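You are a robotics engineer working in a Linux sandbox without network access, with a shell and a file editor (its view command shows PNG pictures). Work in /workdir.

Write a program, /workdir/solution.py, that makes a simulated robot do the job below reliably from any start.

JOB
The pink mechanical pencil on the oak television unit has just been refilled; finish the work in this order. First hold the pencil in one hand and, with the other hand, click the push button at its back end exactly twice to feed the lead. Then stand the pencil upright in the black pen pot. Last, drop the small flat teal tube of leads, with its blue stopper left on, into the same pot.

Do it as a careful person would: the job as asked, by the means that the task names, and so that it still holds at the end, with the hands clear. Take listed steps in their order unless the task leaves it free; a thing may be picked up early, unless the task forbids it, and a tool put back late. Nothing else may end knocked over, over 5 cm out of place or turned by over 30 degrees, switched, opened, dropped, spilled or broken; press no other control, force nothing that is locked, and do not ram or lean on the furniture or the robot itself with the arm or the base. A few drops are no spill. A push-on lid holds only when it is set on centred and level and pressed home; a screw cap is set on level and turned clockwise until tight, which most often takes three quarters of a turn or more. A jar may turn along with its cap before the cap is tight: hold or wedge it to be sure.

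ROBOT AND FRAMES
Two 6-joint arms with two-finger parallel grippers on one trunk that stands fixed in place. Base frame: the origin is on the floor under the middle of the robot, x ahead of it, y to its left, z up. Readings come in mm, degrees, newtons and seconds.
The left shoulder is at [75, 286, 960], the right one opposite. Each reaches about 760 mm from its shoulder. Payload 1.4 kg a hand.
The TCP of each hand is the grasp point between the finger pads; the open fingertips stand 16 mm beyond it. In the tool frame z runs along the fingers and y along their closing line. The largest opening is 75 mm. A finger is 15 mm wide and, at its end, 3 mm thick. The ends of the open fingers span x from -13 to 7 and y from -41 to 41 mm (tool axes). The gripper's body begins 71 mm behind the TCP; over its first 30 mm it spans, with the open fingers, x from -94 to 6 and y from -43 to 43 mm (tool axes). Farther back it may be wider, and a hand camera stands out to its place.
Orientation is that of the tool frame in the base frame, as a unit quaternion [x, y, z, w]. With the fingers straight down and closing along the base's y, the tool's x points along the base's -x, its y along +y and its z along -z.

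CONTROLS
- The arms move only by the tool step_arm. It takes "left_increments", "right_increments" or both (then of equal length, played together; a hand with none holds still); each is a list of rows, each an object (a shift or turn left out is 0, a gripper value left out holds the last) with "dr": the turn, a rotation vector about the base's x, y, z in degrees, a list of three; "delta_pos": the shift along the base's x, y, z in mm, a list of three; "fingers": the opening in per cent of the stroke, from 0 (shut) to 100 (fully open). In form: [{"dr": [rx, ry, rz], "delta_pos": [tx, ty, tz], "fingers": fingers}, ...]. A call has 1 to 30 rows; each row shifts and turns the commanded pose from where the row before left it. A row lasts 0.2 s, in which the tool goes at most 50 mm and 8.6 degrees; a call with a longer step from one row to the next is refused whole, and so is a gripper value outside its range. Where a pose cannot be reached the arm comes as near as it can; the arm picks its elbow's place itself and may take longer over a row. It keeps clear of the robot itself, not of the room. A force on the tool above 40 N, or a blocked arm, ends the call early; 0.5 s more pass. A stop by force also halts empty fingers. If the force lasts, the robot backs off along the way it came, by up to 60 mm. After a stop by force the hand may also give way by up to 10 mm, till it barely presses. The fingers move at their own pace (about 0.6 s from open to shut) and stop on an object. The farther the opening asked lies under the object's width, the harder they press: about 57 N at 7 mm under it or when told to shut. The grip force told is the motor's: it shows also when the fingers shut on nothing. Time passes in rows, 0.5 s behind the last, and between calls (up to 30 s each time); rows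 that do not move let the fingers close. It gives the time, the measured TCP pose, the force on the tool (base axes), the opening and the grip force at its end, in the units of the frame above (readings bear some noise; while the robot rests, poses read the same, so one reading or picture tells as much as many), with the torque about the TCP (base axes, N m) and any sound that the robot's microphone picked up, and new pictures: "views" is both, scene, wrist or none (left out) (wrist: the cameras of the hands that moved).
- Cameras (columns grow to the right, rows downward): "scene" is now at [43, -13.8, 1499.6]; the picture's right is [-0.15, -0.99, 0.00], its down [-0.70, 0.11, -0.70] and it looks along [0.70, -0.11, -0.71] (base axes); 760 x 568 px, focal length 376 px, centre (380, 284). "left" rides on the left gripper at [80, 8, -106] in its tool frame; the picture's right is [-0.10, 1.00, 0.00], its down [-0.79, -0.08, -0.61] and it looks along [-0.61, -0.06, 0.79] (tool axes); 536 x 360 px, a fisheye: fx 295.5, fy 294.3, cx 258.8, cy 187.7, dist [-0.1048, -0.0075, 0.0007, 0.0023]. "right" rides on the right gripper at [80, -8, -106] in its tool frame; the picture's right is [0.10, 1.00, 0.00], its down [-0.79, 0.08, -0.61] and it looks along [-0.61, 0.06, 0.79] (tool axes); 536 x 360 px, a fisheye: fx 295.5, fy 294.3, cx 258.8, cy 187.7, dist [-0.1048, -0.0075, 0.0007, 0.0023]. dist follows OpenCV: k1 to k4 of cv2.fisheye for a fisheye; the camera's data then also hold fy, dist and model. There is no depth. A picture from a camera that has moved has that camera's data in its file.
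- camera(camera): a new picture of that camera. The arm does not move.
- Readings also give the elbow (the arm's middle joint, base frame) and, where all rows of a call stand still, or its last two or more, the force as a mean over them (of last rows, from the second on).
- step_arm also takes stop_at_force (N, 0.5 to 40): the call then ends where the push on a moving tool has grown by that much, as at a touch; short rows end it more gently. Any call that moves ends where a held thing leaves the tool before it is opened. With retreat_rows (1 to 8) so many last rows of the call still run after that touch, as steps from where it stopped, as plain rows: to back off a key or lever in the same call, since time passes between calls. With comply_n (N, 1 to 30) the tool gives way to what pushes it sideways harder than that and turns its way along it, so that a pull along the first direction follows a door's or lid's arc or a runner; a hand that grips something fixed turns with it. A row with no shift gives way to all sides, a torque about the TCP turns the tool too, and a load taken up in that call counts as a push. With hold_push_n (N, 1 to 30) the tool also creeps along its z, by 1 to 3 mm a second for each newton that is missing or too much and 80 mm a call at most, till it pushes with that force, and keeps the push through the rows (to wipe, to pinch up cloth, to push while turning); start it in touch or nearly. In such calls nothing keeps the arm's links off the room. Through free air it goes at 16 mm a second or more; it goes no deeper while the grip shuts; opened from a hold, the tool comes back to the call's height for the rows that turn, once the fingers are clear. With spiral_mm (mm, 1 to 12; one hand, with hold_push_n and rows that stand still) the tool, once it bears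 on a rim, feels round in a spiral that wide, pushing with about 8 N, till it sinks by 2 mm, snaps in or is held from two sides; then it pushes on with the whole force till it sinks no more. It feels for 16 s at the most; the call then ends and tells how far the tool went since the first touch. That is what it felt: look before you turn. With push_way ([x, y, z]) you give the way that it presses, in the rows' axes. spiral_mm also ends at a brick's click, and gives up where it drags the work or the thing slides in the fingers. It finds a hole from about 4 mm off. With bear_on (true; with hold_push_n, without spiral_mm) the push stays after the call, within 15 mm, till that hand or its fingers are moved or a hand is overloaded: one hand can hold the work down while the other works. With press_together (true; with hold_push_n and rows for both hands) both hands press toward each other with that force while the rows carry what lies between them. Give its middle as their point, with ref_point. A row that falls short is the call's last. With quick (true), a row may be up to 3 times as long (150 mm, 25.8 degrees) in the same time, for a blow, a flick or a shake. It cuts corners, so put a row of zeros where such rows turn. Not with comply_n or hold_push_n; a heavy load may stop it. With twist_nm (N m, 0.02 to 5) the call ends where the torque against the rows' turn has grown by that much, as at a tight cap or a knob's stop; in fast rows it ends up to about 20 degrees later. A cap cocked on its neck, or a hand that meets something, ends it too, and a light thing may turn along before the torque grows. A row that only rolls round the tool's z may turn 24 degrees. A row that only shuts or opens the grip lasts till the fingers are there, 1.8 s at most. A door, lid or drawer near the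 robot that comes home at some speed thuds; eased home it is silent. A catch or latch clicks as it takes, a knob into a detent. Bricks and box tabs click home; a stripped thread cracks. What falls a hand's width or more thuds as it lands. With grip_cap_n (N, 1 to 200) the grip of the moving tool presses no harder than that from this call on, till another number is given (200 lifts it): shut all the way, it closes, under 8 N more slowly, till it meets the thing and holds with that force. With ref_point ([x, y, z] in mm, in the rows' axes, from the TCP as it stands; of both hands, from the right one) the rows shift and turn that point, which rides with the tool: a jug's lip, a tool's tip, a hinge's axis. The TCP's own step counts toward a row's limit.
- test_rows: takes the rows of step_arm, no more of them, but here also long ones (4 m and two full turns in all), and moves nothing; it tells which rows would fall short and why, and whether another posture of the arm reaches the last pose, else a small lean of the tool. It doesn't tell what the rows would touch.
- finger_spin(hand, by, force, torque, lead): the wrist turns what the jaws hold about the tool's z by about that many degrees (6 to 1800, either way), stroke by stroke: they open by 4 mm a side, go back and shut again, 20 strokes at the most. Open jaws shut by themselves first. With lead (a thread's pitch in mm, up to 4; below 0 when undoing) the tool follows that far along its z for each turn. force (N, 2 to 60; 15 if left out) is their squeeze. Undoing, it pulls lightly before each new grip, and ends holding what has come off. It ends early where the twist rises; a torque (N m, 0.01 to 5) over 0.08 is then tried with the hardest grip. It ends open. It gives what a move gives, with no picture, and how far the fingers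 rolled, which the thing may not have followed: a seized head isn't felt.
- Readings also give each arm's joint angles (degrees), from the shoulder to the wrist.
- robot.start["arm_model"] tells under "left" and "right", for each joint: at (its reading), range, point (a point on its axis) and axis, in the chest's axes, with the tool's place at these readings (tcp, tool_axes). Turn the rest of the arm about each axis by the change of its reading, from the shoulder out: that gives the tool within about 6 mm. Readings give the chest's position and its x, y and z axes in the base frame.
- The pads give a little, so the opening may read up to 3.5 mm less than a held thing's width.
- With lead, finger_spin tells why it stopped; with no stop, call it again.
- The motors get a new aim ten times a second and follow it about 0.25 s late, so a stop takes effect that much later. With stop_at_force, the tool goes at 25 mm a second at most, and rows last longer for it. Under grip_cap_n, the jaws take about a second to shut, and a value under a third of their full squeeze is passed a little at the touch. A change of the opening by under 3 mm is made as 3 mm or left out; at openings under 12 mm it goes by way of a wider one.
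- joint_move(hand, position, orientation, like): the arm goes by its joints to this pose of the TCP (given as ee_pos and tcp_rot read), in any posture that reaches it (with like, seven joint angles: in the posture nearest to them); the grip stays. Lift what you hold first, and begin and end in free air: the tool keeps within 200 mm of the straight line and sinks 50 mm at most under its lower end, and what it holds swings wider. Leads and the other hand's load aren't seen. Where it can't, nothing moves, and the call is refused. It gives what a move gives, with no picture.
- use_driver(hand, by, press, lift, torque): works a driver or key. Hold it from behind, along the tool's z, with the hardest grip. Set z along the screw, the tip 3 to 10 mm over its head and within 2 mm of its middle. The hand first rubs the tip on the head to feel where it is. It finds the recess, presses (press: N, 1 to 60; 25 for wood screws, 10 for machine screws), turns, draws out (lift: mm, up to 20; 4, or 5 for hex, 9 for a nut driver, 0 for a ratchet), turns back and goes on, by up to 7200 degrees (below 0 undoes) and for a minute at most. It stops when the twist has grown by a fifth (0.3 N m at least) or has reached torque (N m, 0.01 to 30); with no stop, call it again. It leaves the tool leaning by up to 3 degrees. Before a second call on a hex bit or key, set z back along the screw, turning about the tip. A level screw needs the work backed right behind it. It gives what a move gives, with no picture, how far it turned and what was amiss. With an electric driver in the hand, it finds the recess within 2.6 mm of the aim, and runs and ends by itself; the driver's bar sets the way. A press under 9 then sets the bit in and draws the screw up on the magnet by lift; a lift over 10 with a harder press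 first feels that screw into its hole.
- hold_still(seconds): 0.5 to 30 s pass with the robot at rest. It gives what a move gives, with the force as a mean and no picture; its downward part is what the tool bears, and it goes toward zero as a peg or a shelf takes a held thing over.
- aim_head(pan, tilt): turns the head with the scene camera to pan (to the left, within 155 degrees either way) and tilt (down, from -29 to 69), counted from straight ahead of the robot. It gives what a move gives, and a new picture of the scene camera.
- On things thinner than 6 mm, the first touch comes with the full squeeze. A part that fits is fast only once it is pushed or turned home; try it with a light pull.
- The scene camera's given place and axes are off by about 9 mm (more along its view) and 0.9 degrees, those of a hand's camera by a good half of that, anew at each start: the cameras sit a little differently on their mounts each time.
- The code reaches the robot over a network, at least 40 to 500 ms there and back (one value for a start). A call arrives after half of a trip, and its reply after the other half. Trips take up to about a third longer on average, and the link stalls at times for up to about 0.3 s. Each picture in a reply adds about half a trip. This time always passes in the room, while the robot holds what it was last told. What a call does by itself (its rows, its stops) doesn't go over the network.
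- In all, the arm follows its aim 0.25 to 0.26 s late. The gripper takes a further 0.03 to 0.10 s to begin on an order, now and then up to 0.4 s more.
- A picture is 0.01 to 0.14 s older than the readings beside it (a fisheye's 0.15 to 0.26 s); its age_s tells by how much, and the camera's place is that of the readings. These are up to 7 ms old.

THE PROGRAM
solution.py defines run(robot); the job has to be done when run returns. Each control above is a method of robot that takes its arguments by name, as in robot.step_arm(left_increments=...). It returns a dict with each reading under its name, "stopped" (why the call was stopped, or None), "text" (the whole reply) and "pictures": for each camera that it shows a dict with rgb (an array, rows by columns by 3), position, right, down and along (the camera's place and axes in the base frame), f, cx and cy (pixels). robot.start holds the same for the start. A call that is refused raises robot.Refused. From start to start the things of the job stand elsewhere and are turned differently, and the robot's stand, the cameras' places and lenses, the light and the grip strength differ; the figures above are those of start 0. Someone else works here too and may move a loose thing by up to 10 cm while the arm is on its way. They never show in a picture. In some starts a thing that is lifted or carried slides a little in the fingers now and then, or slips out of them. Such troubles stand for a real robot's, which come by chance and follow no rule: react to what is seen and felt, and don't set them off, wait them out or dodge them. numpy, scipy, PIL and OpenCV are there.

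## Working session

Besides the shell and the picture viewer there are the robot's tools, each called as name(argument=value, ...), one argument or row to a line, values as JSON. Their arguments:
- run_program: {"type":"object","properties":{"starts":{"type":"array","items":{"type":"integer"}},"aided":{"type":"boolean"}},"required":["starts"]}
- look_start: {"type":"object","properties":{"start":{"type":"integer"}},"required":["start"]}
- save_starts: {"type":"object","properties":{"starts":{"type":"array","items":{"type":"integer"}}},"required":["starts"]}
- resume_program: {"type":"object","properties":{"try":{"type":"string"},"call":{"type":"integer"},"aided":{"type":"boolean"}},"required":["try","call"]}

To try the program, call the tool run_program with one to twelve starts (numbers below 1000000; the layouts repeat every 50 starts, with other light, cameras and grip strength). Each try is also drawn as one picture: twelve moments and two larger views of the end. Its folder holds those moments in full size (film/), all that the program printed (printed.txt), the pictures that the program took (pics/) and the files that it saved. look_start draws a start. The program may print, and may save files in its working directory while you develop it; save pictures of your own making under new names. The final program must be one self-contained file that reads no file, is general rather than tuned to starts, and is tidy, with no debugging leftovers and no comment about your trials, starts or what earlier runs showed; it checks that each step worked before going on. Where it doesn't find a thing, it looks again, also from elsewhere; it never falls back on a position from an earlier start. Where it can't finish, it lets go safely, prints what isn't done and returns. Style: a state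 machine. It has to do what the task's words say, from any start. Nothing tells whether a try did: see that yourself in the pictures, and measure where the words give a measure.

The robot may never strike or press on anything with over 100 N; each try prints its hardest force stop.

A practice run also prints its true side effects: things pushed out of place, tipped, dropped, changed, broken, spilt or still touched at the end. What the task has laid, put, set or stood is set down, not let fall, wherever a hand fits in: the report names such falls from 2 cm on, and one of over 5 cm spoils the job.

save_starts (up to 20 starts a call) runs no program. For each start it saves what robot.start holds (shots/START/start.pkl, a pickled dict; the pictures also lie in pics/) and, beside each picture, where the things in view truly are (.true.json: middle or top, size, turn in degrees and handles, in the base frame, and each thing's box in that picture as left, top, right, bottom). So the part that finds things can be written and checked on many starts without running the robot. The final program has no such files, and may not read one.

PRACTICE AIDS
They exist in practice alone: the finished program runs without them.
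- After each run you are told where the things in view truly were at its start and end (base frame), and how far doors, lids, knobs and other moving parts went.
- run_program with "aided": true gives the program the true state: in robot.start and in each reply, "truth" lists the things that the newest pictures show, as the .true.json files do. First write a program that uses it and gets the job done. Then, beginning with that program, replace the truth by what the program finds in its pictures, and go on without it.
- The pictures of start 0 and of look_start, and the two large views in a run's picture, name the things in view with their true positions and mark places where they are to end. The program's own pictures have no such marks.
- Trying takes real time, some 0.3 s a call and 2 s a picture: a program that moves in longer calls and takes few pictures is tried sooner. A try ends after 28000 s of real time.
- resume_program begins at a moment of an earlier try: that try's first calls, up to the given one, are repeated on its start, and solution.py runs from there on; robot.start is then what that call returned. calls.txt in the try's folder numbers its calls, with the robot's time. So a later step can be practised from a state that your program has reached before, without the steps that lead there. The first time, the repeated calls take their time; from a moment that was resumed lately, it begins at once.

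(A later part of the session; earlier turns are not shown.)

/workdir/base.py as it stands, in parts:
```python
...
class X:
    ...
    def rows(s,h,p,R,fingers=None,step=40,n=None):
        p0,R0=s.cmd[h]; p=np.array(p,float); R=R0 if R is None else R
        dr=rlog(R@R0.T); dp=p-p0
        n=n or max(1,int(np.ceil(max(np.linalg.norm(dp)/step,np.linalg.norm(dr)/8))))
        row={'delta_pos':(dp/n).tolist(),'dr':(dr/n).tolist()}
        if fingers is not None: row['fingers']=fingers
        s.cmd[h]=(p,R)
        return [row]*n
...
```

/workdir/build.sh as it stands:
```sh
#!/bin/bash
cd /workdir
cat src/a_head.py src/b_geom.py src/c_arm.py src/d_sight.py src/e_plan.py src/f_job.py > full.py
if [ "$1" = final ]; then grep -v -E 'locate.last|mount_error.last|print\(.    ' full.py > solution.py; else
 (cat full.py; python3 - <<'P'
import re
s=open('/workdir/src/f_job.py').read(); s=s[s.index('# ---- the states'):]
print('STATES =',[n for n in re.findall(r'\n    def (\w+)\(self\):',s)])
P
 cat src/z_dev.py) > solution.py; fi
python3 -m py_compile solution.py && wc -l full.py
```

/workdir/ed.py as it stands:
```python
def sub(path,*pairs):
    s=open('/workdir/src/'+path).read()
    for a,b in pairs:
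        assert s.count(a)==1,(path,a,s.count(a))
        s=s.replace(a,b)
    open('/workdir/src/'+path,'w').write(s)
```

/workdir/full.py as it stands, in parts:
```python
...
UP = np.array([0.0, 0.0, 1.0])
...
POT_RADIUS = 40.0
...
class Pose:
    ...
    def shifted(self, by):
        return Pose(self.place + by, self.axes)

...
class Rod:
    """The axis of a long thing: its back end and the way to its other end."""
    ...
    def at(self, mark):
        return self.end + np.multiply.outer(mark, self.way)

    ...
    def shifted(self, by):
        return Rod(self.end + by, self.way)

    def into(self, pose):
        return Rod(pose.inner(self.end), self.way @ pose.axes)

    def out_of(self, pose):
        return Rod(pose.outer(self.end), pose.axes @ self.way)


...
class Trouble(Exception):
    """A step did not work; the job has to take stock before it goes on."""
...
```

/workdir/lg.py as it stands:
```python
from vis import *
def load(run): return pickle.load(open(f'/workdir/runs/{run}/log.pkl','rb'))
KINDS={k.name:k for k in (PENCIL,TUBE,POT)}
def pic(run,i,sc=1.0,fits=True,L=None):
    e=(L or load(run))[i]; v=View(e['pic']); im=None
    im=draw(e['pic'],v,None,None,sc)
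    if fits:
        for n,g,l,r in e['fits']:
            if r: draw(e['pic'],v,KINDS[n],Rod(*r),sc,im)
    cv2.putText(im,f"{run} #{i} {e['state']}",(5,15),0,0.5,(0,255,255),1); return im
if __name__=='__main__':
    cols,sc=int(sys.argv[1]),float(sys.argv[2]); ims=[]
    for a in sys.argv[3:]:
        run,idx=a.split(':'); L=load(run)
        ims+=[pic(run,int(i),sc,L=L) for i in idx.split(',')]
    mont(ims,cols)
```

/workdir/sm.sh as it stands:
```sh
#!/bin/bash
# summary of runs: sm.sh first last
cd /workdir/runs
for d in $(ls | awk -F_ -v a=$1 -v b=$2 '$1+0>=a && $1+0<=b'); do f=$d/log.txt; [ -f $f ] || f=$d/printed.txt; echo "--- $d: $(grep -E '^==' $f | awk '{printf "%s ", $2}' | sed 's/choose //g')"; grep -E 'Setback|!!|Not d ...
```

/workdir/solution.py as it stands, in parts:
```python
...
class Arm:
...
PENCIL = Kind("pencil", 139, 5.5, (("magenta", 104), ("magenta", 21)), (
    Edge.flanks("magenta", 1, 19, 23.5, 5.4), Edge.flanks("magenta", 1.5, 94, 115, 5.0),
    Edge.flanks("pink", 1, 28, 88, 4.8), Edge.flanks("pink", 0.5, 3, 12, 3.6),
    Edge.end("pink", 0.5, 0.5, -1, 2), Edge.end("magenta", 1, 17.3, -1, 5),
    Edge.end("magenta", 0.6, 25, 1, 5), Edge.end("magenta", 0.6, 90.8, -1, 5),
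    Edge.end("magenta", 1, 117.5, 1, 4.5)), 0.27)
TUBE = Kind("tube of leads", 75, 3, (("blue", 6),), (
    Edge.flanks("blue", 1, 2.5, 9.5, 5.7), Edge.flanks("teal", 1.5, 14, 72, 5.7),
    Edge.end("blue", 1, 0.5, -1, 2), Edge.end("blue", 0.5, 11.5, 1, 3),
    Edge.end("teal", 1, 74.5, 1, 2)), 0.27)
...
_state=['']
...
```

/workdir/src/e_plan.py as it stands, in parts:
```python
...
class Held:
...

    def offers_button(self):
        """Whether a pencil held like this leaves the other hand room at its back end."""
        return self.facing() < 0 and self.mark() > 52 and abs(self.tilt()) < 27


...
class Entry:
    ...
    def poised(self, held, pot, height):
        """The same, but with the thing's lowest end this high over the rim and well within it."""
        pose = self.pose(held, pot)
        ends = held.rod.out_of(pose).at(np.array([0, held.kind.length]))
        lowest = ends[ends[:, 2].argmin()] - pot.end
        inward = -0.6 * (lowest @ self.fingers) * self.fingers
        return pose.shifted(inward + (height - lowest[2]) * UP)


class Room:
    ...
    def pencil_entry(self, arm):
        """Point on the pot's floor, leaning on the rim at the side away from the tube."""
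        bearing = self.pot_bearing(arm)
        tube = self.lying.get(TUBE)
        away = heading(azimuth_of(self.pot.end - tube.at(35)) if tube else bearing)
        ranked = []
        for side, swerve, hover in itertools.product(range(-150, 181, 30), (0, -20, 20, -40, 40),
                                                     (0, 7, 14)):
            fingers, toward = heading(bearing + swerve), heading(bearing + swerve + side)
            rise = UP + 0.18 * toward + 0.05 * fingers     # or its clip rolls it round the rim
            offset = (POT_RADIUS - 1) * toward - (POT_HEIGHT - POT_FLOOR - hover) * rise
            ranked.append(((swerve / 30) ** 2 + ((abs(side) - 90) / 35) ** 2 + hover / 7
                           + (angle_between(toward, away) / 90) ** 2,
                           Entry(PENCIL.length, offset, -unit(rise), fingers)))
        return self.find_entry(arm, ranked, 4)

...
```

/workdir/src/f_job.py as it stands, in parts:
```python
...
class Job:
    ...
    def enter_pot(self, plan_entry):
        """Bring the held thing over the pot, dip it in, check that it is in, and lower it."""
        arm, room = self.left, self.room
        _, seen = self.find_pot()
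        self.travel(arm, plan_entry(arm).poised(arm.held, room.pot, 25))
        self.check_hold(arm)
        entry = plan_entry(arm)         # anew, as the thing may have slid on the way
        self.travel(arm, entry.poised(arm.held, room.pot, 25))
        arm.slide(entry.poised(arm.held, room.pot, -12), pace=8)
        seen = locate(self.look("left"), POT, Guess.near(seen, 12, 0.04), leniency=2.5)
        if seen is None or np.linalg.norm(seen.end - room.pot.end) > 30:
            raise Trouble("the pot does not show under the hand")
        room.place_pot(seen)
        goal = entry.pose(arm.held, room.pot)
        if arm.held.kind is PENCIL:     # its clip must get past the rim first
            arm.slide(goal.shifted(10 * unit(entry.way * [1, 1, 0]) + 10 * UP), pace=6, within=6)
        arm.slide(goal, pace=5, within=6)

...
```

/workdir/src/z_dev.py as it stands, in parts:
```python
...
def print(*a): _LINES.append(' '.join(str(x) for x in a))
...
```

View /workdir/runs/034_start438/film.png

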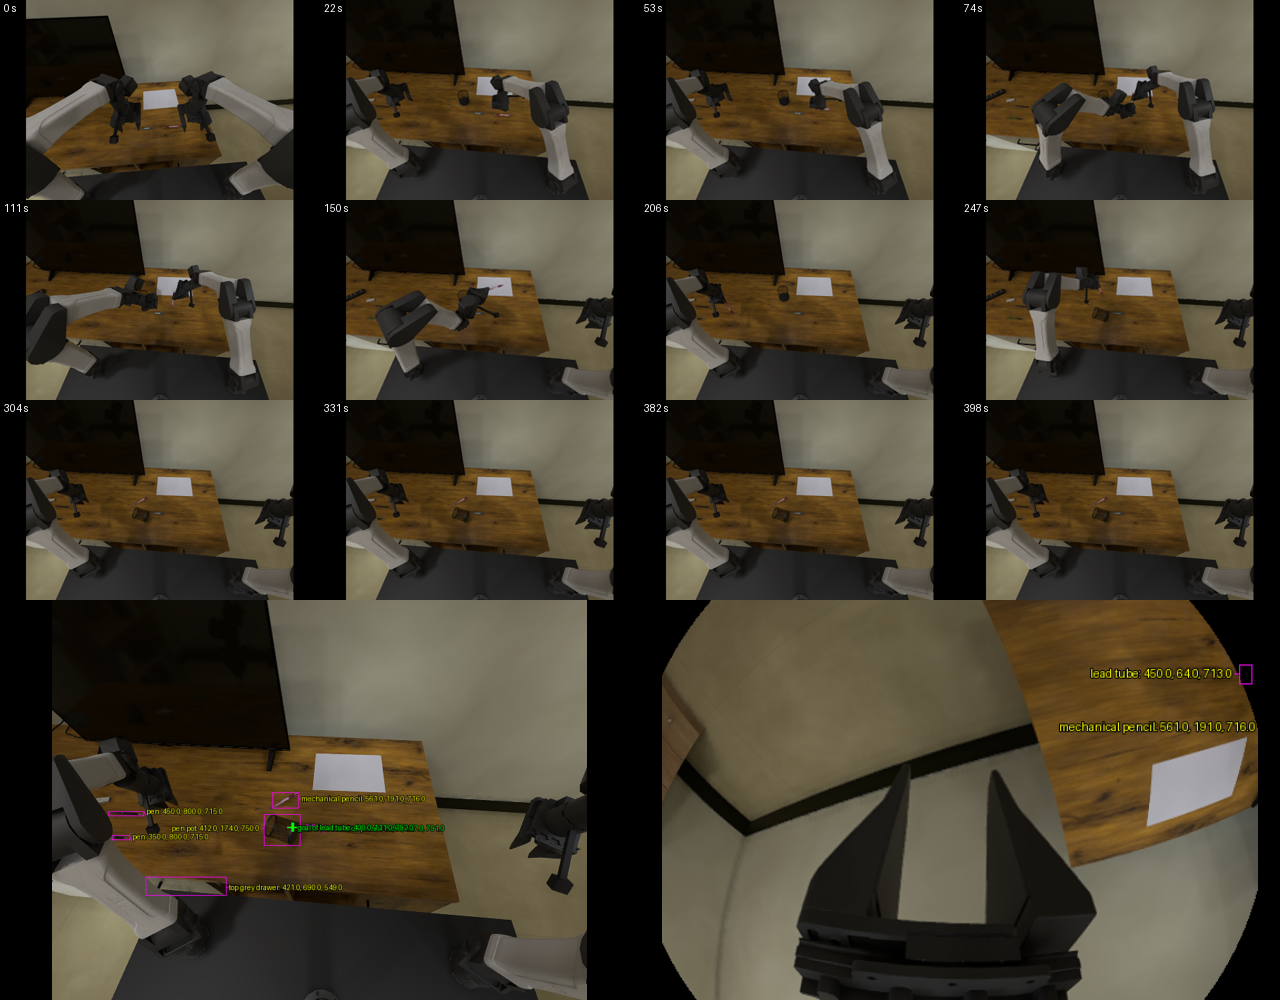

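```bash
cd /workdir && grep -v 'stops so far' runs/034_start438/log.txt | sed -n '102,135p' | cut -c1-175; python3 lg.py 3 1.1 034_start438:22,23,24,26,28,29; grep -n -i -B2 -A2 'block' runs/034_start438/calls.txt | cut -c1-250 | head
```

```text
  swing left at [575.5 212.8 978.2] trail [ 4.  -2.4 11.3] gap 8.7 q [  5  17 104  -2  77   2]
  swing left at [411.7 507.  867.2] trail [ 0.  -1.3 -2.4] gap 8.7 q [-30  25 100  35  91   0]
  swing right at [ 292.4 -432.7  972.4] trail [-0.7 -2.9 -2.9] gap 35.7 q [-30  -4 110  60  90   0]
    see#25 scene pen pot [47 47 47 47 47 47] end [589.8 184.8 807. ] way [   1    0 -100]
    see#25 scene tube of leads [31 14 14 13 13 13] end [450.3  20.8 713.1] way [  1 100   0]
== choose t=205.6 clicks 2
== stand_pencil t=205.6 clicks 2
  swing left at [473.7 210.1 894.2] trail [ 4.6 -3.5  5.9] gap 8.7 q [ 12  16 110  20  90   0]
    see#26 left pencil [84 84 84 84 84 51] end [485.8 206.2 909.3] way [-24   6 -97] tool [-19.   -1.2  -5.4] [75  0 66]
    see#26 left pen pot [47 47 23 23 22 22] end [586.8 195.8 778.9] way [  -6    4 -100] tool [-29.2   9.8 159.1] [62  3 79]
  find_entry -> {'mark': 139, 'offset': array([ -0.3,  22.6, -94. ]), 'way': array([-0.1, -0.2, -1. ]), 'fingers': array([ 1. , -0.2,  0. ])}
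  swing left at [589.7 242.7 956.8] trail [ 4.  -1.6 -0.4] gap 8.7 q [ 2 27 88 17 77  1]
  swing left at [591.5 240.2 926.3] trail [ 1.8 -2.4 -5.1] gap 8.7 q [ 2 30 88 16 77  1]
    see#27 left pencil [81 81 81 81 81 50] end [599.3 240.9 943.5] way [ -6 -17 -98] tool [-17.7  -0.8  -6.7] [73 -1 68]
  find_entry -> {'mark': 139, 'offset': array([ -0.3,  22.6, -94. ]), 'way': array([-0.1, -0.2, -1. ]), 'fingers': array([ 1. , -0.2,  0. ])}
  swing left at [591.9 242.3 924.1] trail [ 1.  -1.2 -3.9] gap 8.7 q [ 2 31 86 19 77  0]
  slide left at [606.9 239.5 904.8] trail [ -8.1  -1.8 -16.9] gap 8.7 q [ 2 34 89  9 76  0]
    see#28 left pen pot [21 21 21 21  2  2] end [600.7 180.9 784.9] way [  -6    4 -100] tool [ 91.3 -38.   89.8] [78 19 60]
  slide left at [595.1 216.  811.3] trail [ 5.8 -2.  12.1] gap 8.7 q [ 5 43 93  1 78  2]
  slide left at [603.7 221.6 809.4] trail [ 0.9  5.2 -2. ] gap 8.7 q [ 4 45 92  0 77  2]
  push left at [605.8 221.2 808.8] trail [-1.2  5.6 -5.4] gap 8.7 q [ 4 45 92 -1 77  2]
  push left at [607.3 221.6 808.5] trail [-2.7  5.2 -9.1] gap 8.7 q [ 4 45 92 -2 76  2]
  push left at [610.3 220.6 808. ] trail [ -5.7   6.2 -12.6] gap 8.7 q [ 4 46 92 -3 76  2]
  set_fingers left at [609.6 219.  804.4] trail [0.7 1.6 3.6] gap 21.7 q [ 4 46 92 -3 76  2]
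   !! heard: thud, thud
  slide left at [596.7 226.9 827. ] trail [ 4.3  0.8 11.3] gap 21.7 q [ 3 41 94  1 75  1]
  slide left at [549.6 247.  889.7] trail [-1.7  1.1  2.7] gap 21.7 q [  1  26 103   8  74  -1]
== check_pot t=254.6 clicks 2
  swing left at [488.9 203.8 874.3] trail [-1.6  1.4  2.6] gap 21.7 q [ 13  20 110  15  90   0]
    see#29 left pen pot [16 10 10 10 10  8] NONE
  swing left at [434.9 216.9 917.1] trail [-2.7  1.1  1.1] gap 21.7 q [ 13   5 118  22  90   0]
    see#30 left pen pot [8 8 8 6 6 6] NONE
  swing left at [380.5 227.7 959.6] trail [-3.   2.2  0. ] gap 21.7 q [ 13  -9 122  32  90   0]
    see#31 left pen pot [11  6  6  5  5  5] NONE
```

View /workdir/v/a.png

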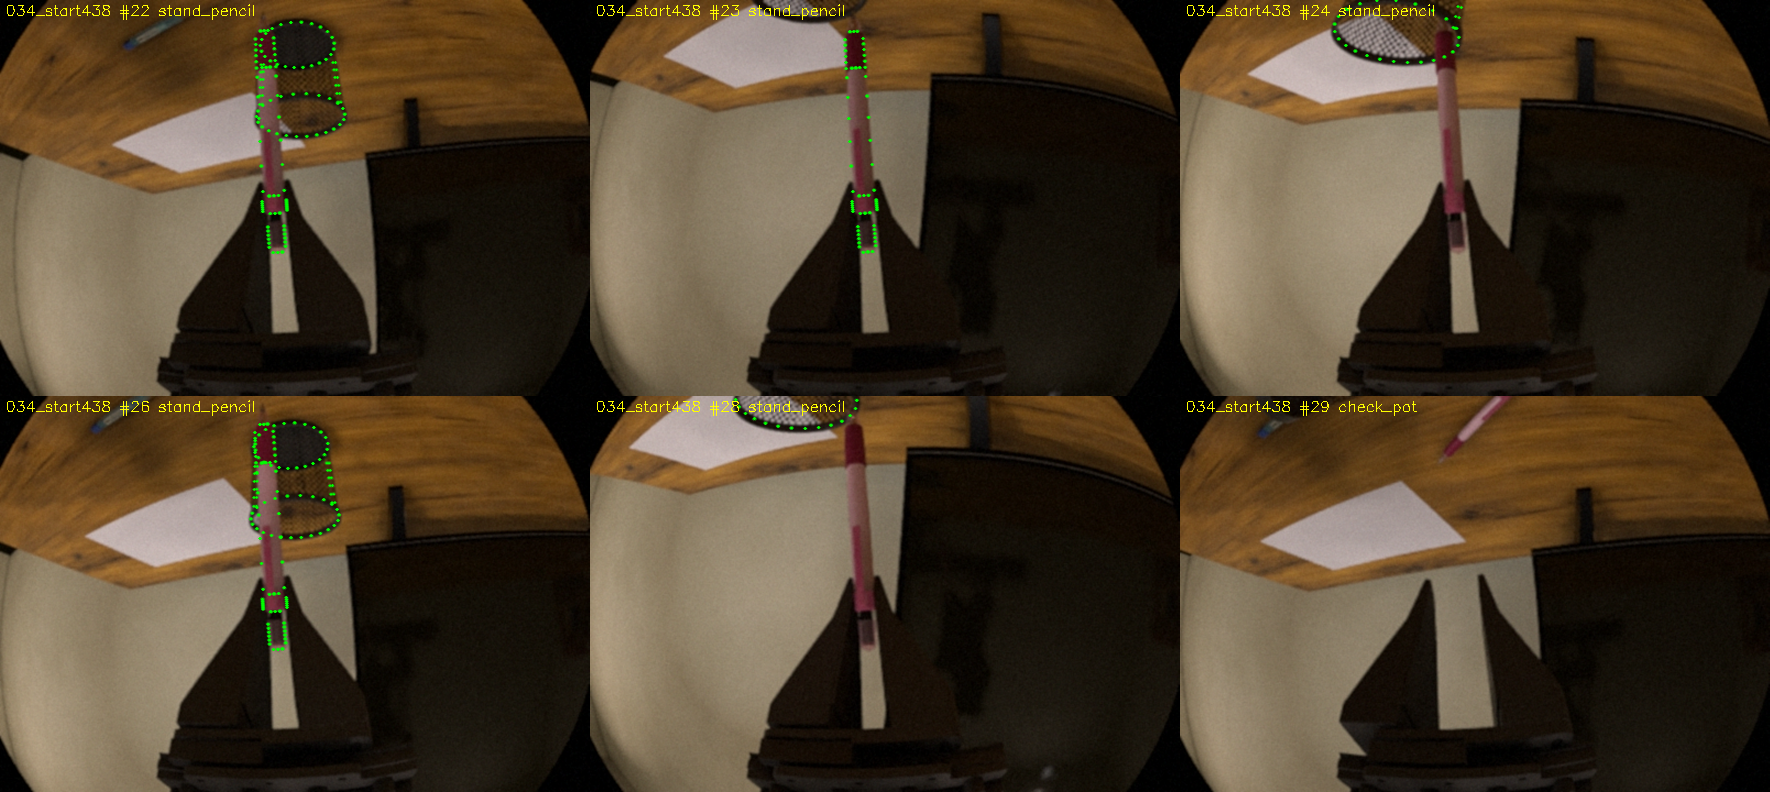

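```bash
cd /workdir && cat > t22.py <<'P'
from lg import *
import glob,os
np.set_printoptions(precision=0,suppress=True)
R={'stand_pencil':[],'drop_tube':[]}
for d in sorted(g for a in sys.argv[1:] for g in glob.glob(f'runs/{a}*')):
    L=load(os.path.basename(d)); prev=None; held=None
    for i,e in enumerate(L):
        for n,g,l,r in e['fits']:
            if l==1.4 and r: held=Rod(*r).into(Pose(*e['tool'])); K=KINDS[n]
            if n=='pen pot' and l==2.5 and r:
                ends=held.out_of(Pose(*e['tool'])).at(np.array([0,K.length])); low=ends[ends[:,2].argmin()]-r[0]
                R[e['state']].append((d[-3:],r[0]-g[0],low))
for k,v in R.items():
    D=np.array([x[1] for x in v]); W=np.array([x[2] for x in v]); print(k,len(v),'shift mean',D.mean(0),'sd',D.std(0),'| low end mean',W.mean(0),'sd',W.std(0))
    print('  shift',np.sort(np.hypot(*D[:,:2].T))[-10:],'radial',np.sort(np.hypot(*W[:,:2].T))[-10:],'z',np.sort(W[:,2])[[0,1,-3,-2,-1]])
P
python3 t22.py 032 033 034
```

```text
stand_pencil 33 shift mean [ 2. -0.  2.] sd [3. 5. 4.] | low end mean [ -1.  18. -13.] sd [4. 6. 4.]
  shift [ 4.  4.  4.  5.  5.  6. 11. 11. 15. 20.] radial [21. 21. 21. 21. 21. 24. 27. 27. 29. 37.] z [-22. -21.  -8.  -5.   1.]
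drop_tube 31 shift mean [ 5. -2. -2.] sd [5. 4. 3.] | low end mean [-13.  -5.  -9.] sd [6. 7. 4.]
  shift [ 9.  9.  9. 11. 12. 14. 14. 16. 17. 18.] radial [18. 18. 20. 21. 22. 22. 23. 24. 26. 27.] z [-18. -15.  -5.  -4.  -4.]
```

```bash
cd /workdir && for s in 439 447 448 450 437; do echo $s; awk '/== stand_pencil/,/== survey/' runs/034_start$s/log.txt | grep -E 'see#.*(pencil|pot)|push|set_f' | tail -9 | cut -c1-140; awk '/== drop_tube/,0' runs/034_start$s/log.txt | grep 'see#.*pencil' | cut -c1-110; done | sed 's/\[[0-9 ]*\] end/end/' | head -52
```

```text
439
    see#22 left pen pot end [619.3 314.5 808.3] way [   3   -5 -100] tool [-40.   -4.6 138.4] [55 -5 83]
    see#23 left pencil end [625.  362.1 970.3] way [ -5 -19 -98] tool [-14.   -0.4 -11.3] [69 -1 73]
    see#24 left pen pot end [620.3 311.5 811.3] way [   1   -3 -100] tool [ 73.4 -30.7  83.9] [64 14 76]
  push left at [619.3 353.6 835.2] trail [ 1.   3.5 -5. ] gap 9.0 q [-9 46 81 13 77  0]
  push left at [621.1 354.3 835. ] trail [-0.8  2.8 -8.8] gap 9.0 q [-9 46 81 12 77  0]
  push left at [623.6 355.  835.7] trail [ -3.3   2.1 -13.5] gap 9.0 q [-9 46 81 11 77  0]
  set_fingers left at [623.2 353.7 835.9] trail [ 0.4  1.3 -0.2] gap 21.9 q [-9 46 81 11 77  0]
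    see#25 left pen pot end [623.7 314.7 809.5] way [   2   -4 -100] tool [-40.    4.1 142.1] [56 -4 83]
    see#25 left pencil end [664.9 302.2 829.8] way [-49  18 -85] tool [-85.   -9.4 149.4] [89 19 41]
    see#35 left pencil end [625.7 302.6 846.4] way [-18  18 -97] tool [-57.6  -6.9 101.6] 
447
    see#21 left pencil end [529.8 237.4 913.7] way [-14   1 -99] tool [-18.2   0.3  -9.8] [68 -1 73]
    see#21 left pen pot end [643.4 234.9 817.5] way [   7   -4 -100] tool [-55.6  13.1 133.7] [51 -2 86]
    see#22 left pencil end [654.9 278.  978.5] way [ -8 -16 -98] tool [-18.8  -0.4  -8.4] [69  0 72]
    see#23 left pen pot end [645.9 235.4 817.8] way [   6   -3 -100] tool [ 65.3 -22.8  87.8] [59 15 79]
  push left at [642.4 275.7 841.2] trail [ -0.7   6.6 -10.6] gap 9.0 q [-1 50 72 17 77  0]
  push left at [643.  275.9 840.1] trail [ -1.3   6.4 -13.5] gap 9.0 q [-1 50 72 17 77  0]
  set_fingers left at [643.1 273.5 841.3] trail [-0.1  2.4 -1.2] gap 22.0 q [-1 50 72 17 77  0]
    see#24 left pen pot end [646.  235.1 818.4] way [   6   -3 -100] tool [-42.4   0.7 138.8] [52 -1 86]
    see#24 left pencil end [680.4 219.5 842.7] way [-42  22 -88] tool [-85.6 -11.3 139.4] [86 18 47]
    see#34 left pencil end [661.1 223.9 850.3] way [-26  18 -95] tool [-65.7  -3.9 117.1] 
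448
    see#22 left pen pot end [652.  171.4 814.8] way [   4   -2 -100] tool [-38.9   5.7 131.3] [54 -1 84]
    see#23 left pencil end [664.3 213.  981.6] way [ -6 -17 -98] tool [-16.   -0.   -9.3] [70  0 72]
    see#24 left pen pot end [653.  170.5 815.8] way [   2   -1 -100] tool [ 70.1 -22.7  85.2] [63 17 75]
  push left at [659.7 211.  842.6] trail [-1.3  5.6 -9.8] gap 8.6 q [ 5 56 62 21 77  1]
  push left at [659.9 211.2 838.5] trail [-1.5  5.4 -9.7] gap 8.6 q [ 5 56 62 21 77  1]
  push left at [661.5 211.1 838.8] trail [ -3.1   5.5 -14. ] gap 8.6 q [ 5 56 62 20 77  1]
  set_fingers left at [661.3 209.1 839.8] trail [ 0.2  2.  -1. ] gap 21.6 q [ 5 56 62 20 77  1]
    see#25 left pen pot end [655.1 174.7 815.8] way [   5   -2 -100] tool [-42.9   5.7 139.5] [53  0 85]
    see#25 left pencil end [689.1 160.7 840.8] way [-40  21 -89] tool [-86.8  -0.8 140. ] [87 13 48]
    see#35 left pencil end [689.4 163.6 839.3] way [-41  21 -89] tool [-75.2   1.6 136. ] 
450
    see#23 left pen pot end [620.1 224.  815.6] way [  8   6 -99] tool [-54.1  12.3 138.7] [51  8 86]
    see#24 left pencil end [630.8 269.  979.9] way [ -8 -18 -98] tool [-16.3  -0.2  -9.3] [70  0 71]
    see#25 left pen pot end [615.2 237.6 812.1] way [ 11   8 -99] tool [77.8 -8.7 82. ] [56 27 78]
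  push left at [617.6 279.9 837.7] trail [ -2.6   3.6 -12.4] gap 9.0 q [-2 45 83 11 75 -1]
  push left at [617.8 279.5 836.3] trail [ -2.8   4.  -15. ] gap 9.0 q [-2 45 84 10 75 -1]
  push left at [620.1 279.7 836. ] trail [ -5.1   3.8 -18.7] gap 9.0 q [-2 45 84 10 75 -1]
  set_fingers left at [620.5 278.8 837.6] trail [-0.4  0.9 -1.6] gap 22.0 q [-2 45 84 10 75 -1]
    see#26 left pen pot end [620.6 234.1 816.3] way [   5    3 -100] tool [-46.9  -3.1 140.5] [53  3 84]
    see#26 left pencil end [634.1 270.9 858.3] way [-11 -20 -97] tool [-78.8  34.9 111.4] [ 63 -20  75]
    see#36 left pencil end [638.8 274.5 855.1] way [-14 -19 -97] tool [-72.9  31.5 115.6] 
437
    see#21 left pen pot end [481.2 273.2 816. ] way [   4   -2 -100] tool [-45.7  -4.2 133.3] [54 -2 84]
    see#22 left pencil end [487.8 321.  976.8] way [ -7 -18 -98] tool [-17.2  -0.8 -11.1] [70  0 72]
    see#23 left pen pot end [481.5 274.8 813.8] way [   3   -4 -100] tool [ 73.3 -22.7  85.5] [63 15 77]
  push left at [482.4 317.9 836.6] trail [ 0.1  1.9 -5.4] gap 9.0 q [ -9  20 124  -4  74  -3]
  push left at [484.8 317.9 836.3] trail [-2.3  1.9 -9.1] gap 9.0 q [ -8  20 124  -5  74  -2]
  push left at [487.7 318.3 836.1] trail [ -5.2   1.5 -12.9] gap 9.0 q [ -9  21 124  -6  73  -3]
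  set_fingers left at [488.  317.9 837. ] trail [-0.3  0.4 -0.9] gap 21.9 q [ -9  21 124  -6  73  -2]
```

```bash
cd /workdir && python3 - <<'P'
from ed import sub
sub('e_plan.py',('offset = (POT_RADIUS - 1) * toward','offset = (POT_RADIUS - 4) * toward'),
('''        """The same, but with the thing's lowest end this high over the rim and well within it."""
        pose = self.pose(held, pot)
        ends = held.rod.out_of(pose).at(np.array([0, held.kind.length]))
        lowest = ends[ends[:, 2].argmin()] - pot.end
        inward = -0.6 * (lowest @ self.fingers) * self.fingers
        return pose.shifted(inward + (height - lowest[2]) * UP)
''','''        """The same, but with the thing's lowest end this high over the middle of the rim."""
        pose = self.pose(held, pot)
        return pose.shifted((pot.end + height * UP - held.lowest_end(pose)) * [0.85, 0.85, 1])
'''),
('''    def offers_button(self):''','''    def lowest_end(self, tool):
        return min(self.rod.out_of(tool).at(np.array([0, self.kind.length])), key=UP.dot)

    def offers_button(self):'''))
sub('f_job.py',
('''        if seen is None or np.linalg.norm(seen.end - room.pot.end) > 30:
            raise Trouble("the pot does not show under the hand")
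''','''        if seen is None or np.linalg.norm((seen.end - arm.held.lowest_end(arm.pose()))[:2]) > 28:
            raise Trouble(f"the {arm.held.kind.name} has not dipped into the pot")
'''))
P
./build.sh; cat > q.sh <<'P'
#!/bin/bash
# state sequences that differ from the plain one, with setbacks
./sm.sh $1 $1 | grep -v -E 'TRUTH|END|stops so far' | grep -v 'calibrate survey fetch click hand_over stand_pencil check_pot survey fetch drop_tube check_pot finish $' | cut -c1-230
P
chmod +x q.sh; ./q.sh 33; ./q.sh 34 | grep -v 'pot is not where'
```

```text
1352 full.py
--- 034_start438: calibrate survey fetch click hand_over stand_pencil recover survey stand_pencil check_pot recover survey recover survey recover survey recover survey recover survey finish 
   !! stopped in row 7 (left hand): the arm was blocked; the commanded pose is now the measured one
Setback: the left arm was stopped: stopped in row 7 (left hand): the arm was blocked; the commanded pose is now the measured one.
   !! heard: thud, thud
Not done: the pencil is not in the pot; the tube of leads is not in the pot.
```

run_program(
  starts=[438,451,452,453,455,457,459,460],
  aided=true,
)

```text
start 438: the program ran to its end; ended at 289 s after 138 calls; force stops 0; side effects: none; picture: runs/035_start438/film.png
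truly, at the start (base frame, mm): mechanical pencil middle [450.0, -111.0, 716.0], turned 0.0 degrees; pen pot middle [547.0, 177.0, 759.0], turned -67.0 degrees; lead tube middle [450.0, 64.0, 713.0], turned 0.0 degrees
truly, at the end (base frame, mm): mechanical pencil middle [555.0, 204.0, 773.0], turned 175.0 degrees; pink pencil button middle [554.0, 218.0, 840.0], slid to -0.0 (shut 0.0, open 3.0); pen pot middle [551.0, 180.0, 759.0], turned -69.0 degrees; lead tube middle [548.0, 178.0, 732.0], turned 72.0 degrees; pen middle [450.0, 800.0, 715.0], turned -90.0 degrees; pen middle [350.0, 800.0, 715.0], turned -90.0 degrees; top grey drawer middle [421.0, 690.0, 549.0], slid to 0.0 (shut 0.0, open 400.0); lead tube cap middle [578.0, 169.0, 747.0], turned 72.0 degrees
truly, parts that move: top grey drawer slides from 0 (shut) to 400 (open) mm: 0 at the start, 0 to 0 on the way, 0 at the end; pink pencil button slides from 0 (shut) to 3 (open) mm: -0 at the start, -0 to 3 on the way, -0 at the end; wood door turns from 0 (shut) to 100 (open) degrees: 0 at the start, 0 to 0 on the way, 0 at the end
The job is done.
END t 288.7 click click

start 451: the program ran to its end; ended at 275 s after 141 calls; force stops 0; side effects: none; picture: runs/035_start451/film.png
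truly, at the start (base frame, mm): mechanical pencil middle [450.0, -111.0, 716.0], turned 0.0 degrees; pen pot middle [584.0, 273.0, 759.0], turned -78.0 degrees; lead tube middle [450.0, 64.0, 713.0], turned 0.0 degrees
truly, at the end (base frame, mm): mechanical pencil middle [590.0, 301.0, 773.0], turned -174.0 degrees; pink pencil button middle [591.0, 317.0, 839.0], slid to -0.0 (shut 0.0, open 3.0); pen pot middle [588.0, 279.0, 759.0], turned -79.0 degrees; lead tube middle [604.0, 272.0, 751.0], turned -91.0 degrees; lead tube cap middle [589.0, 272.0, 720.0], turned -91.0 degrees; pen middle [450.0, 800.0, 715.0], turned -90.0 degrees; pen middle [350.0, 800.0, 715.0], turned -90.0 degrees; top grey drawer middle [421.0, 690.0, 549.0], slid to 0.0 (shut 0.0, open 400.0); television middle [826.0, 687.0, 1012.0], turned -90.0 degrees
truly, parts that move: top grey drawer slides from 0 (shut) to 400 (open) mm: 0 at the start, 0 to 0 on the way, 0 at the end; pink pencil button slides from 0 (shut) to 3 (open) mm: -0 at the start, -0 to 3 on the way, -0 at the end; wood door turns from 0 (shut) to 100 (open) degrees: 0 at the start, 0 to 0 on the way, 0 at the end
The job is done.
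END t 275.4 click click

start 452: the program ran to its end; ended at 266 s after 129 calls; force stops 0; side effects: none; picture: runs/035_start452/film.png
truly, at the start (base frame, mm): mechanical pencil middle [500.0, -111.0, 716.0], turned 0.0 degrees; pen pot middle [576.0, 231.0, 759.0], turned 84.0 degrees; lead tube middle [500.0, 64.0, 713.0], turned 0.0 degrees
truly, at the end (base frame, mm): mechanical pencil middle [581.0, 256.0, 774.0], turned 139.0 degrees; pink pencil button middle [583.0, 268.0, 841.0], slid to -0.0 (shut 0.0, open 3.0); pen pot middle [579.0, 232.0, 759.0], turned 83.0 degrees; lead tube middle [591.0, 229.0, 748.0], turned -96.0 degrees; pen middle [400.0, 800.0, 715.0], turned -90.0 degrees; pen middle [500.0, 800.0, 715.0], turned -90.0 degrees; lead tube cap middle [572.0, 230.0, 721.0], turned -96.0 degrees; top grey drawer middle [471.0, 690.0, 549.0], slid to 0.0 (shut 0.0, open 400.0)
truly, parts that move: top grey drawer slides from 0 (shut) to 400 (open) mm: 0 at the start, 0 to 0 on the way, 0 at the end; pink pencil button slides from 0 (shut) to 3 (open) mm: -0 at the start, -0 to 3 on the way, -0 at the end; wood door turns from 0 (shut) to 100 (open) degrees: 0 at the start, 0 to 0 on the way, 0 at the end
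The job is done.
END t 266.0 click click

start 453: the program ran to its end; ended at 263 s after 129 calls; force stops 0; side effects: none; picture: runs/035_start453/film.png
truly, at the start (base frame, mm): mechanical pencil middle [500.0, -111.0, 716.0], turned 0.0 degrees; pen pot middle [602.0, 270.0, 759.0], turned -168.0 degrees; lead tube middle [500.0, 64.0, 713.0], turned 0.0 degrees
truly, at the end (base frame, mm): mechanical pencil middle [605.0, 298.0, 773.0], turned -174.0 degrees; pink pencil button middle [607.0, 313.0, 839.0], slid to -0.0 (shut 0.0, open 3.0); pen pot middle [604.0, 276.0, 759.0], turned -169.0 degrees; lead tube middle [606.0, 272.0, 733.0], turned -93.0 degrees; lead tube cap middle [575.0, 274.0, 719.0], turned -93.0 degrees; pen middle [500.0, 800.0, 715.0], turned -90.0 degrees; top grey drawer middle [471.0, 690.0, 549.0], slid to 0.0 (shut 0.0, open 400.0)
truly, parts that move: top grey drawer slides from 0 (shut) to 400 (open) mm: 0 at the start, 0 to 0 on the way, 0 at the end; pink pencil button slides from 0 (shut) to 3 (open) mm: -0 at the start, -0 to 3 on the way, -0 at the end; wood door turns from 0 (shut) to 100 (open) degrees: 0 at the start, 0 to 0 on the way, 0 at the end
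The job is done.
END t 263.0 click click

start 455: the program ran to its end; ended at 322 s after 138 calls; force stops 0; side effects: none; picture: runs/035_start455/film.png
truly, at the start (base frame, mm): mechanical pencil middle [500.0, -111.0, 716.0], turned 0.0 degrees; pen pot middle [563.0, 200.0, 759.0], turned -148.0 degrees; lead tube middle [500.0, 64.0, 713.0], turned 0.0 degrees
truly, at the end (base frame, mm): mechanical pencil middle [579.0, 229.0, 773.0], turned 167.0 degrees; pink pencil button middle [583.0, 243.0, 840.0], slid to -0.0 (shut 0.0, open 3.0); pen pot middle [569.0, 208.0, 759.0], turned -148.0 degrees; lead tube middle [583.0, 195.0, 748.0], turned 91.0 degrees; pen middle [400.0, 800.0, 715.0], turned -90.0 degrees; pen middle [500.0, 800.0, 715.0], turned -90.0 degrees; lead tube cap middle [597.0, 196.0, 779.0], turned 91.0 degrees; top grey drawer middle [471.0, 690.0, 549.0], slid to 0.0 (shut 0.0, open 400.0)
truly, parts that move: top grey drawer slides from 0 (shut) to 400 (open) mm: 0 at the start, 0 to 0 on the way, 0 at the end; pink pencil button slides from 0 (shut) to 3 (open) mm: -0 at the start, -0 to 3 on the way, -0 at the end; wood door turns from 0 (shut) to 100 (open) degrees: 0 at the start, 0 to 0 on the way, 0 at the end
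The job is done.
END t 321.9 click click

start 457: the program ran to its end; ended at 280 s after 131 calls; force stops 0; side effects: none; picture: runs/035_start457/film.png
truly, at the start (base frame, mm): mechanical pencil middle [500.0, -111.0, 716.0], turned 0.0 degrees; pen pot middle [594.0, 281.0, 759.0], turned -171.0 degrees; lead tube middle [500.0, 65.0, 713.0], turned 0.0 degrees
truly, at the end (base frame, mm): mechanical pencil middle [605.0, 307.0, 773.0], turned -149.0 degrees; pen pot middle [599.0, 286.0, 759.0], turned -171.0 degrees; lead tube middle [601.0, 287.0, 733.0], turned -96.0 degrees; lead tube cap middle [570.0, 291.0, 719.0], turned -96.0 degrees; pen middle [400.0, 800.0, 715.0], turned -90.0 degrees; pen middle [500.0, 800.0, 715.0], turned -90.0 degrees; top grey drawer middle [471.0, 690.0, 549.0], slid to 0.0 (shut 0.0, open 400.0)
truly, parts that move: top grey drawer slides from 0 (shut) to 400 (open) mm: 0 at the start, 0 to 0 on the way, 0 at the end; pink pencil button slides from 0 (shut) to 3 (open) mm: -0 at the start, -0 to 3 on the way, -0 at the end; wood door turns from 0 (shut) to 100 (open) degrees: 0 at the start, 0 to 0 on the way, 0 at the end
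The job is done.
END t 279.7 click click

start 459: the program ran to its end; ended at 251 s after 130 calls; force stops 0; side effects: none; picture: runs/035_start459/film.png
truly, at the start (base frame, mm): mechanical pencil middle [500.0, -111.0, 716.0], turned 0.0 degrees; pen pot middle [601.0, 265.0, 759.0], turned 91.0 degrees; lead tube middle [500.0, 64.0, 713.0], turned 0.0 degrees
truly, at the end (base frame, mm): mechanical pencil middle [605.0, 290.0, 773.0], turned 147.0 degrees; pink pencil button middle [610.0, 303.0, 840.0], slid to -0.0 (shut 0.0, open 3.0); pen pot middle [603.0, 266.0, 759.0], turned 92.0 degrees; lead tube middle [604.0, 267.0, 733.0], turned -88.0 degrees; lead tube cap middle [574.0, 265.0, 719.0], turned -88.0 degrees; pen middle [500.0, 800.0, 715.0], turned -90.0 degrees; top grey drawer middle [471.0, 690.0, 549.0], slid to 0.0 (shut 0.0, open 400.0)
truly, parts that move: top grey drawer slides from 0 (shut) to 400 (open) mm: 0 at the start, 0 to 0 on the way, 0 at the end; pink pencil button slides from 0 (shut) to 3 (open) mm: -0 at the start, -0 to 3 on the way, -0 at the end; wood door turns from 0 (shut) to 100 (open) degrees: 0 at the start, 0 to 0 on the way, 0 at the end
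The job is done.
END t 250.8 click click

start 460: the program ran to its end; ended at 243 s after 126 calls; force stops 0; side effects: none; picture: runs/035_start460/film.png
truly, at the start (base frame, mm): mechanical pencil middle [500.0, -61.0, 716.0], turned 0.0 degrees; pen pot middle [560.0, 256.0, 759.0], turned 44.0 degrees; lead tube middle [500.0, 115.0, 713.0], turned 0.0 degrees
truly, at the end (base frame, mm): mechanical pencil middle [563.0, 285.0, 774.0], turned 150.0 degrees; pink pencil button middle [565.0, 297.0, 840.0], slid to -0.0 (shut 0.0, open 3.0); pen pot middle [560.0, 260.0, 759.0], turned 42.0 degrees; lead tube middle [559.0, 259.0, 732.0], turned 114.0 degrees; lead tube cap middle [588.0, 270.0, 745.0], turned 114.0 degrees; pen middle [500.0, 850.0, 715.0], turned -90.0 degrees; top grey drawer middle [471.0, 740.0, 549.0], slid to 0.0 (shut 0.0, open 400.0)
truly, parts that move: top grey drawer slides from 0 (shut) to 400 (open) mm: 0 at the start, 0 to 0 on the way, 0 at the end; pink pencil button slides from 0 (shut) to 3 (open) mm: -0 at the start, -0 to 3 on the way, -0 at the end; wood door turns from 0 (shut) to 100 (open) degrees: 0 at the start, 0 to 0 on the way, 0 at the end
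The job is done.
END t 243.1 click click
```

```bash
cd /workdir && python3 t22.py 035 && ./q.sh 35; cat > src/y_fault.py <<'P'

# ---- fault injection (development only)
_FAULTS=[('fetch',PENCIL,1),('click',PENCIL,0),('hand_over',PENCIL,0),('stand_pencil',PENCIL,1),('fetch',TUBE,1),('drop_tube',TUBE,0),('stand_pencil',PENCIL,3),('drop_tube',TUBE,1)]
_play=Arm.play; _n=[0]; _F=[]
def _play_faulty(self,rows,settle,**o):
    if not _F:
        _F.append(_FAULTS[int(abs(self.link.robot.start['left_ee_pos'][1])*10+FAULT_SHIFT)%len(_FAULTS)] if FAULT is None else _FAULTS[FAULT]); print('Setback-plan',_F[0][0],_F[0][1].name,_F[0][2])
    st,kind,n=_F[0]
    if self.held and self.held.kind is kind and _state[0]==st and len(rows)>=4:
        _n[0]+=1
        if _n[0]==n+1:
            k=len(rows)//2; rows=list(rows); rows[k]=dict(rows[k],fingers=35); rows+= [{"fingers":35},{"fingers":0},{"fingers":0},{"fingers":0}]
    return _play(self,rows,settle,**o)
Arm.play=_play_faulty
P
cat > fault.sh <<'P'
#!/bin/bash
cd /workdir; ./build.sh; echo "FAULT=$1; FAULT_SHIFT=${2:-0}" >> solution.py; cat src/y_fault.py >> solution.py
P
chmod +x fault.sh; ./fault.sh None; python3 - <<'P'
import pickle,glob
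from collections import defaultdict
D=defaultdict(list)
for d in sorted(glob.glob('/workdir/shots/2??/start.pkl')):
    s=pickle.load(open(d,'rb')); D[int(abs(s['left_ee_pos'][1])*10)%8].append(int(d.split('/')[-2]))
for k in sorted(D): print(k,D[k])
P
```

```text
stand_pencil 8 shift mean [1. 1. 2.] sd [2. 7. 4.] | low end mean [ -1.   2. -14.] sd [3. 7. 4.]
  shift [ 1.  3.  3.  6.  7.  8.  9. 13.] radial [ 1.  2.  2.  6.  7.  7.  9. 16.] z [-23. -17. -11. -10.  -8.]
drop_tube 8 shift mean [ 4. -2.  1.] sd [5. 7. 3.] | low end mean [ -7.   1. -12.] sd [6. 6. 4.]
  shift [ 3.  6.  7.  8.  8.  8. 11. 20.] radial [ 1.  6.  7. 10. 10. 11. 11. 21.] z [-18. -15. -11. -10.  -4.]
1352 full.py
0 [202, 232, 240, 244, 245, 254, 257, 258, 259, 264, 272, 275]
1 [209, 231, 233, 243, 246, 251]
2 [211, 212, 217, 235, 277]
3 [208, 213, 216, 219, 241, 253, 263, 278]
4 [210, 218, 220, 224, 228, 230, 238, 247, 260, 262, 265, 266, 269]
5 [203, 204, 206, 207, 214, 226, 227, 234, 237, 239, 248, 255, 261, 268, 274, 276]
6 [205, 215, 221, 223, 225, 229, 249, 256, 267, 273]
7 [201, 222, 236, 242, 250, 252, 270, 271, 279]
```

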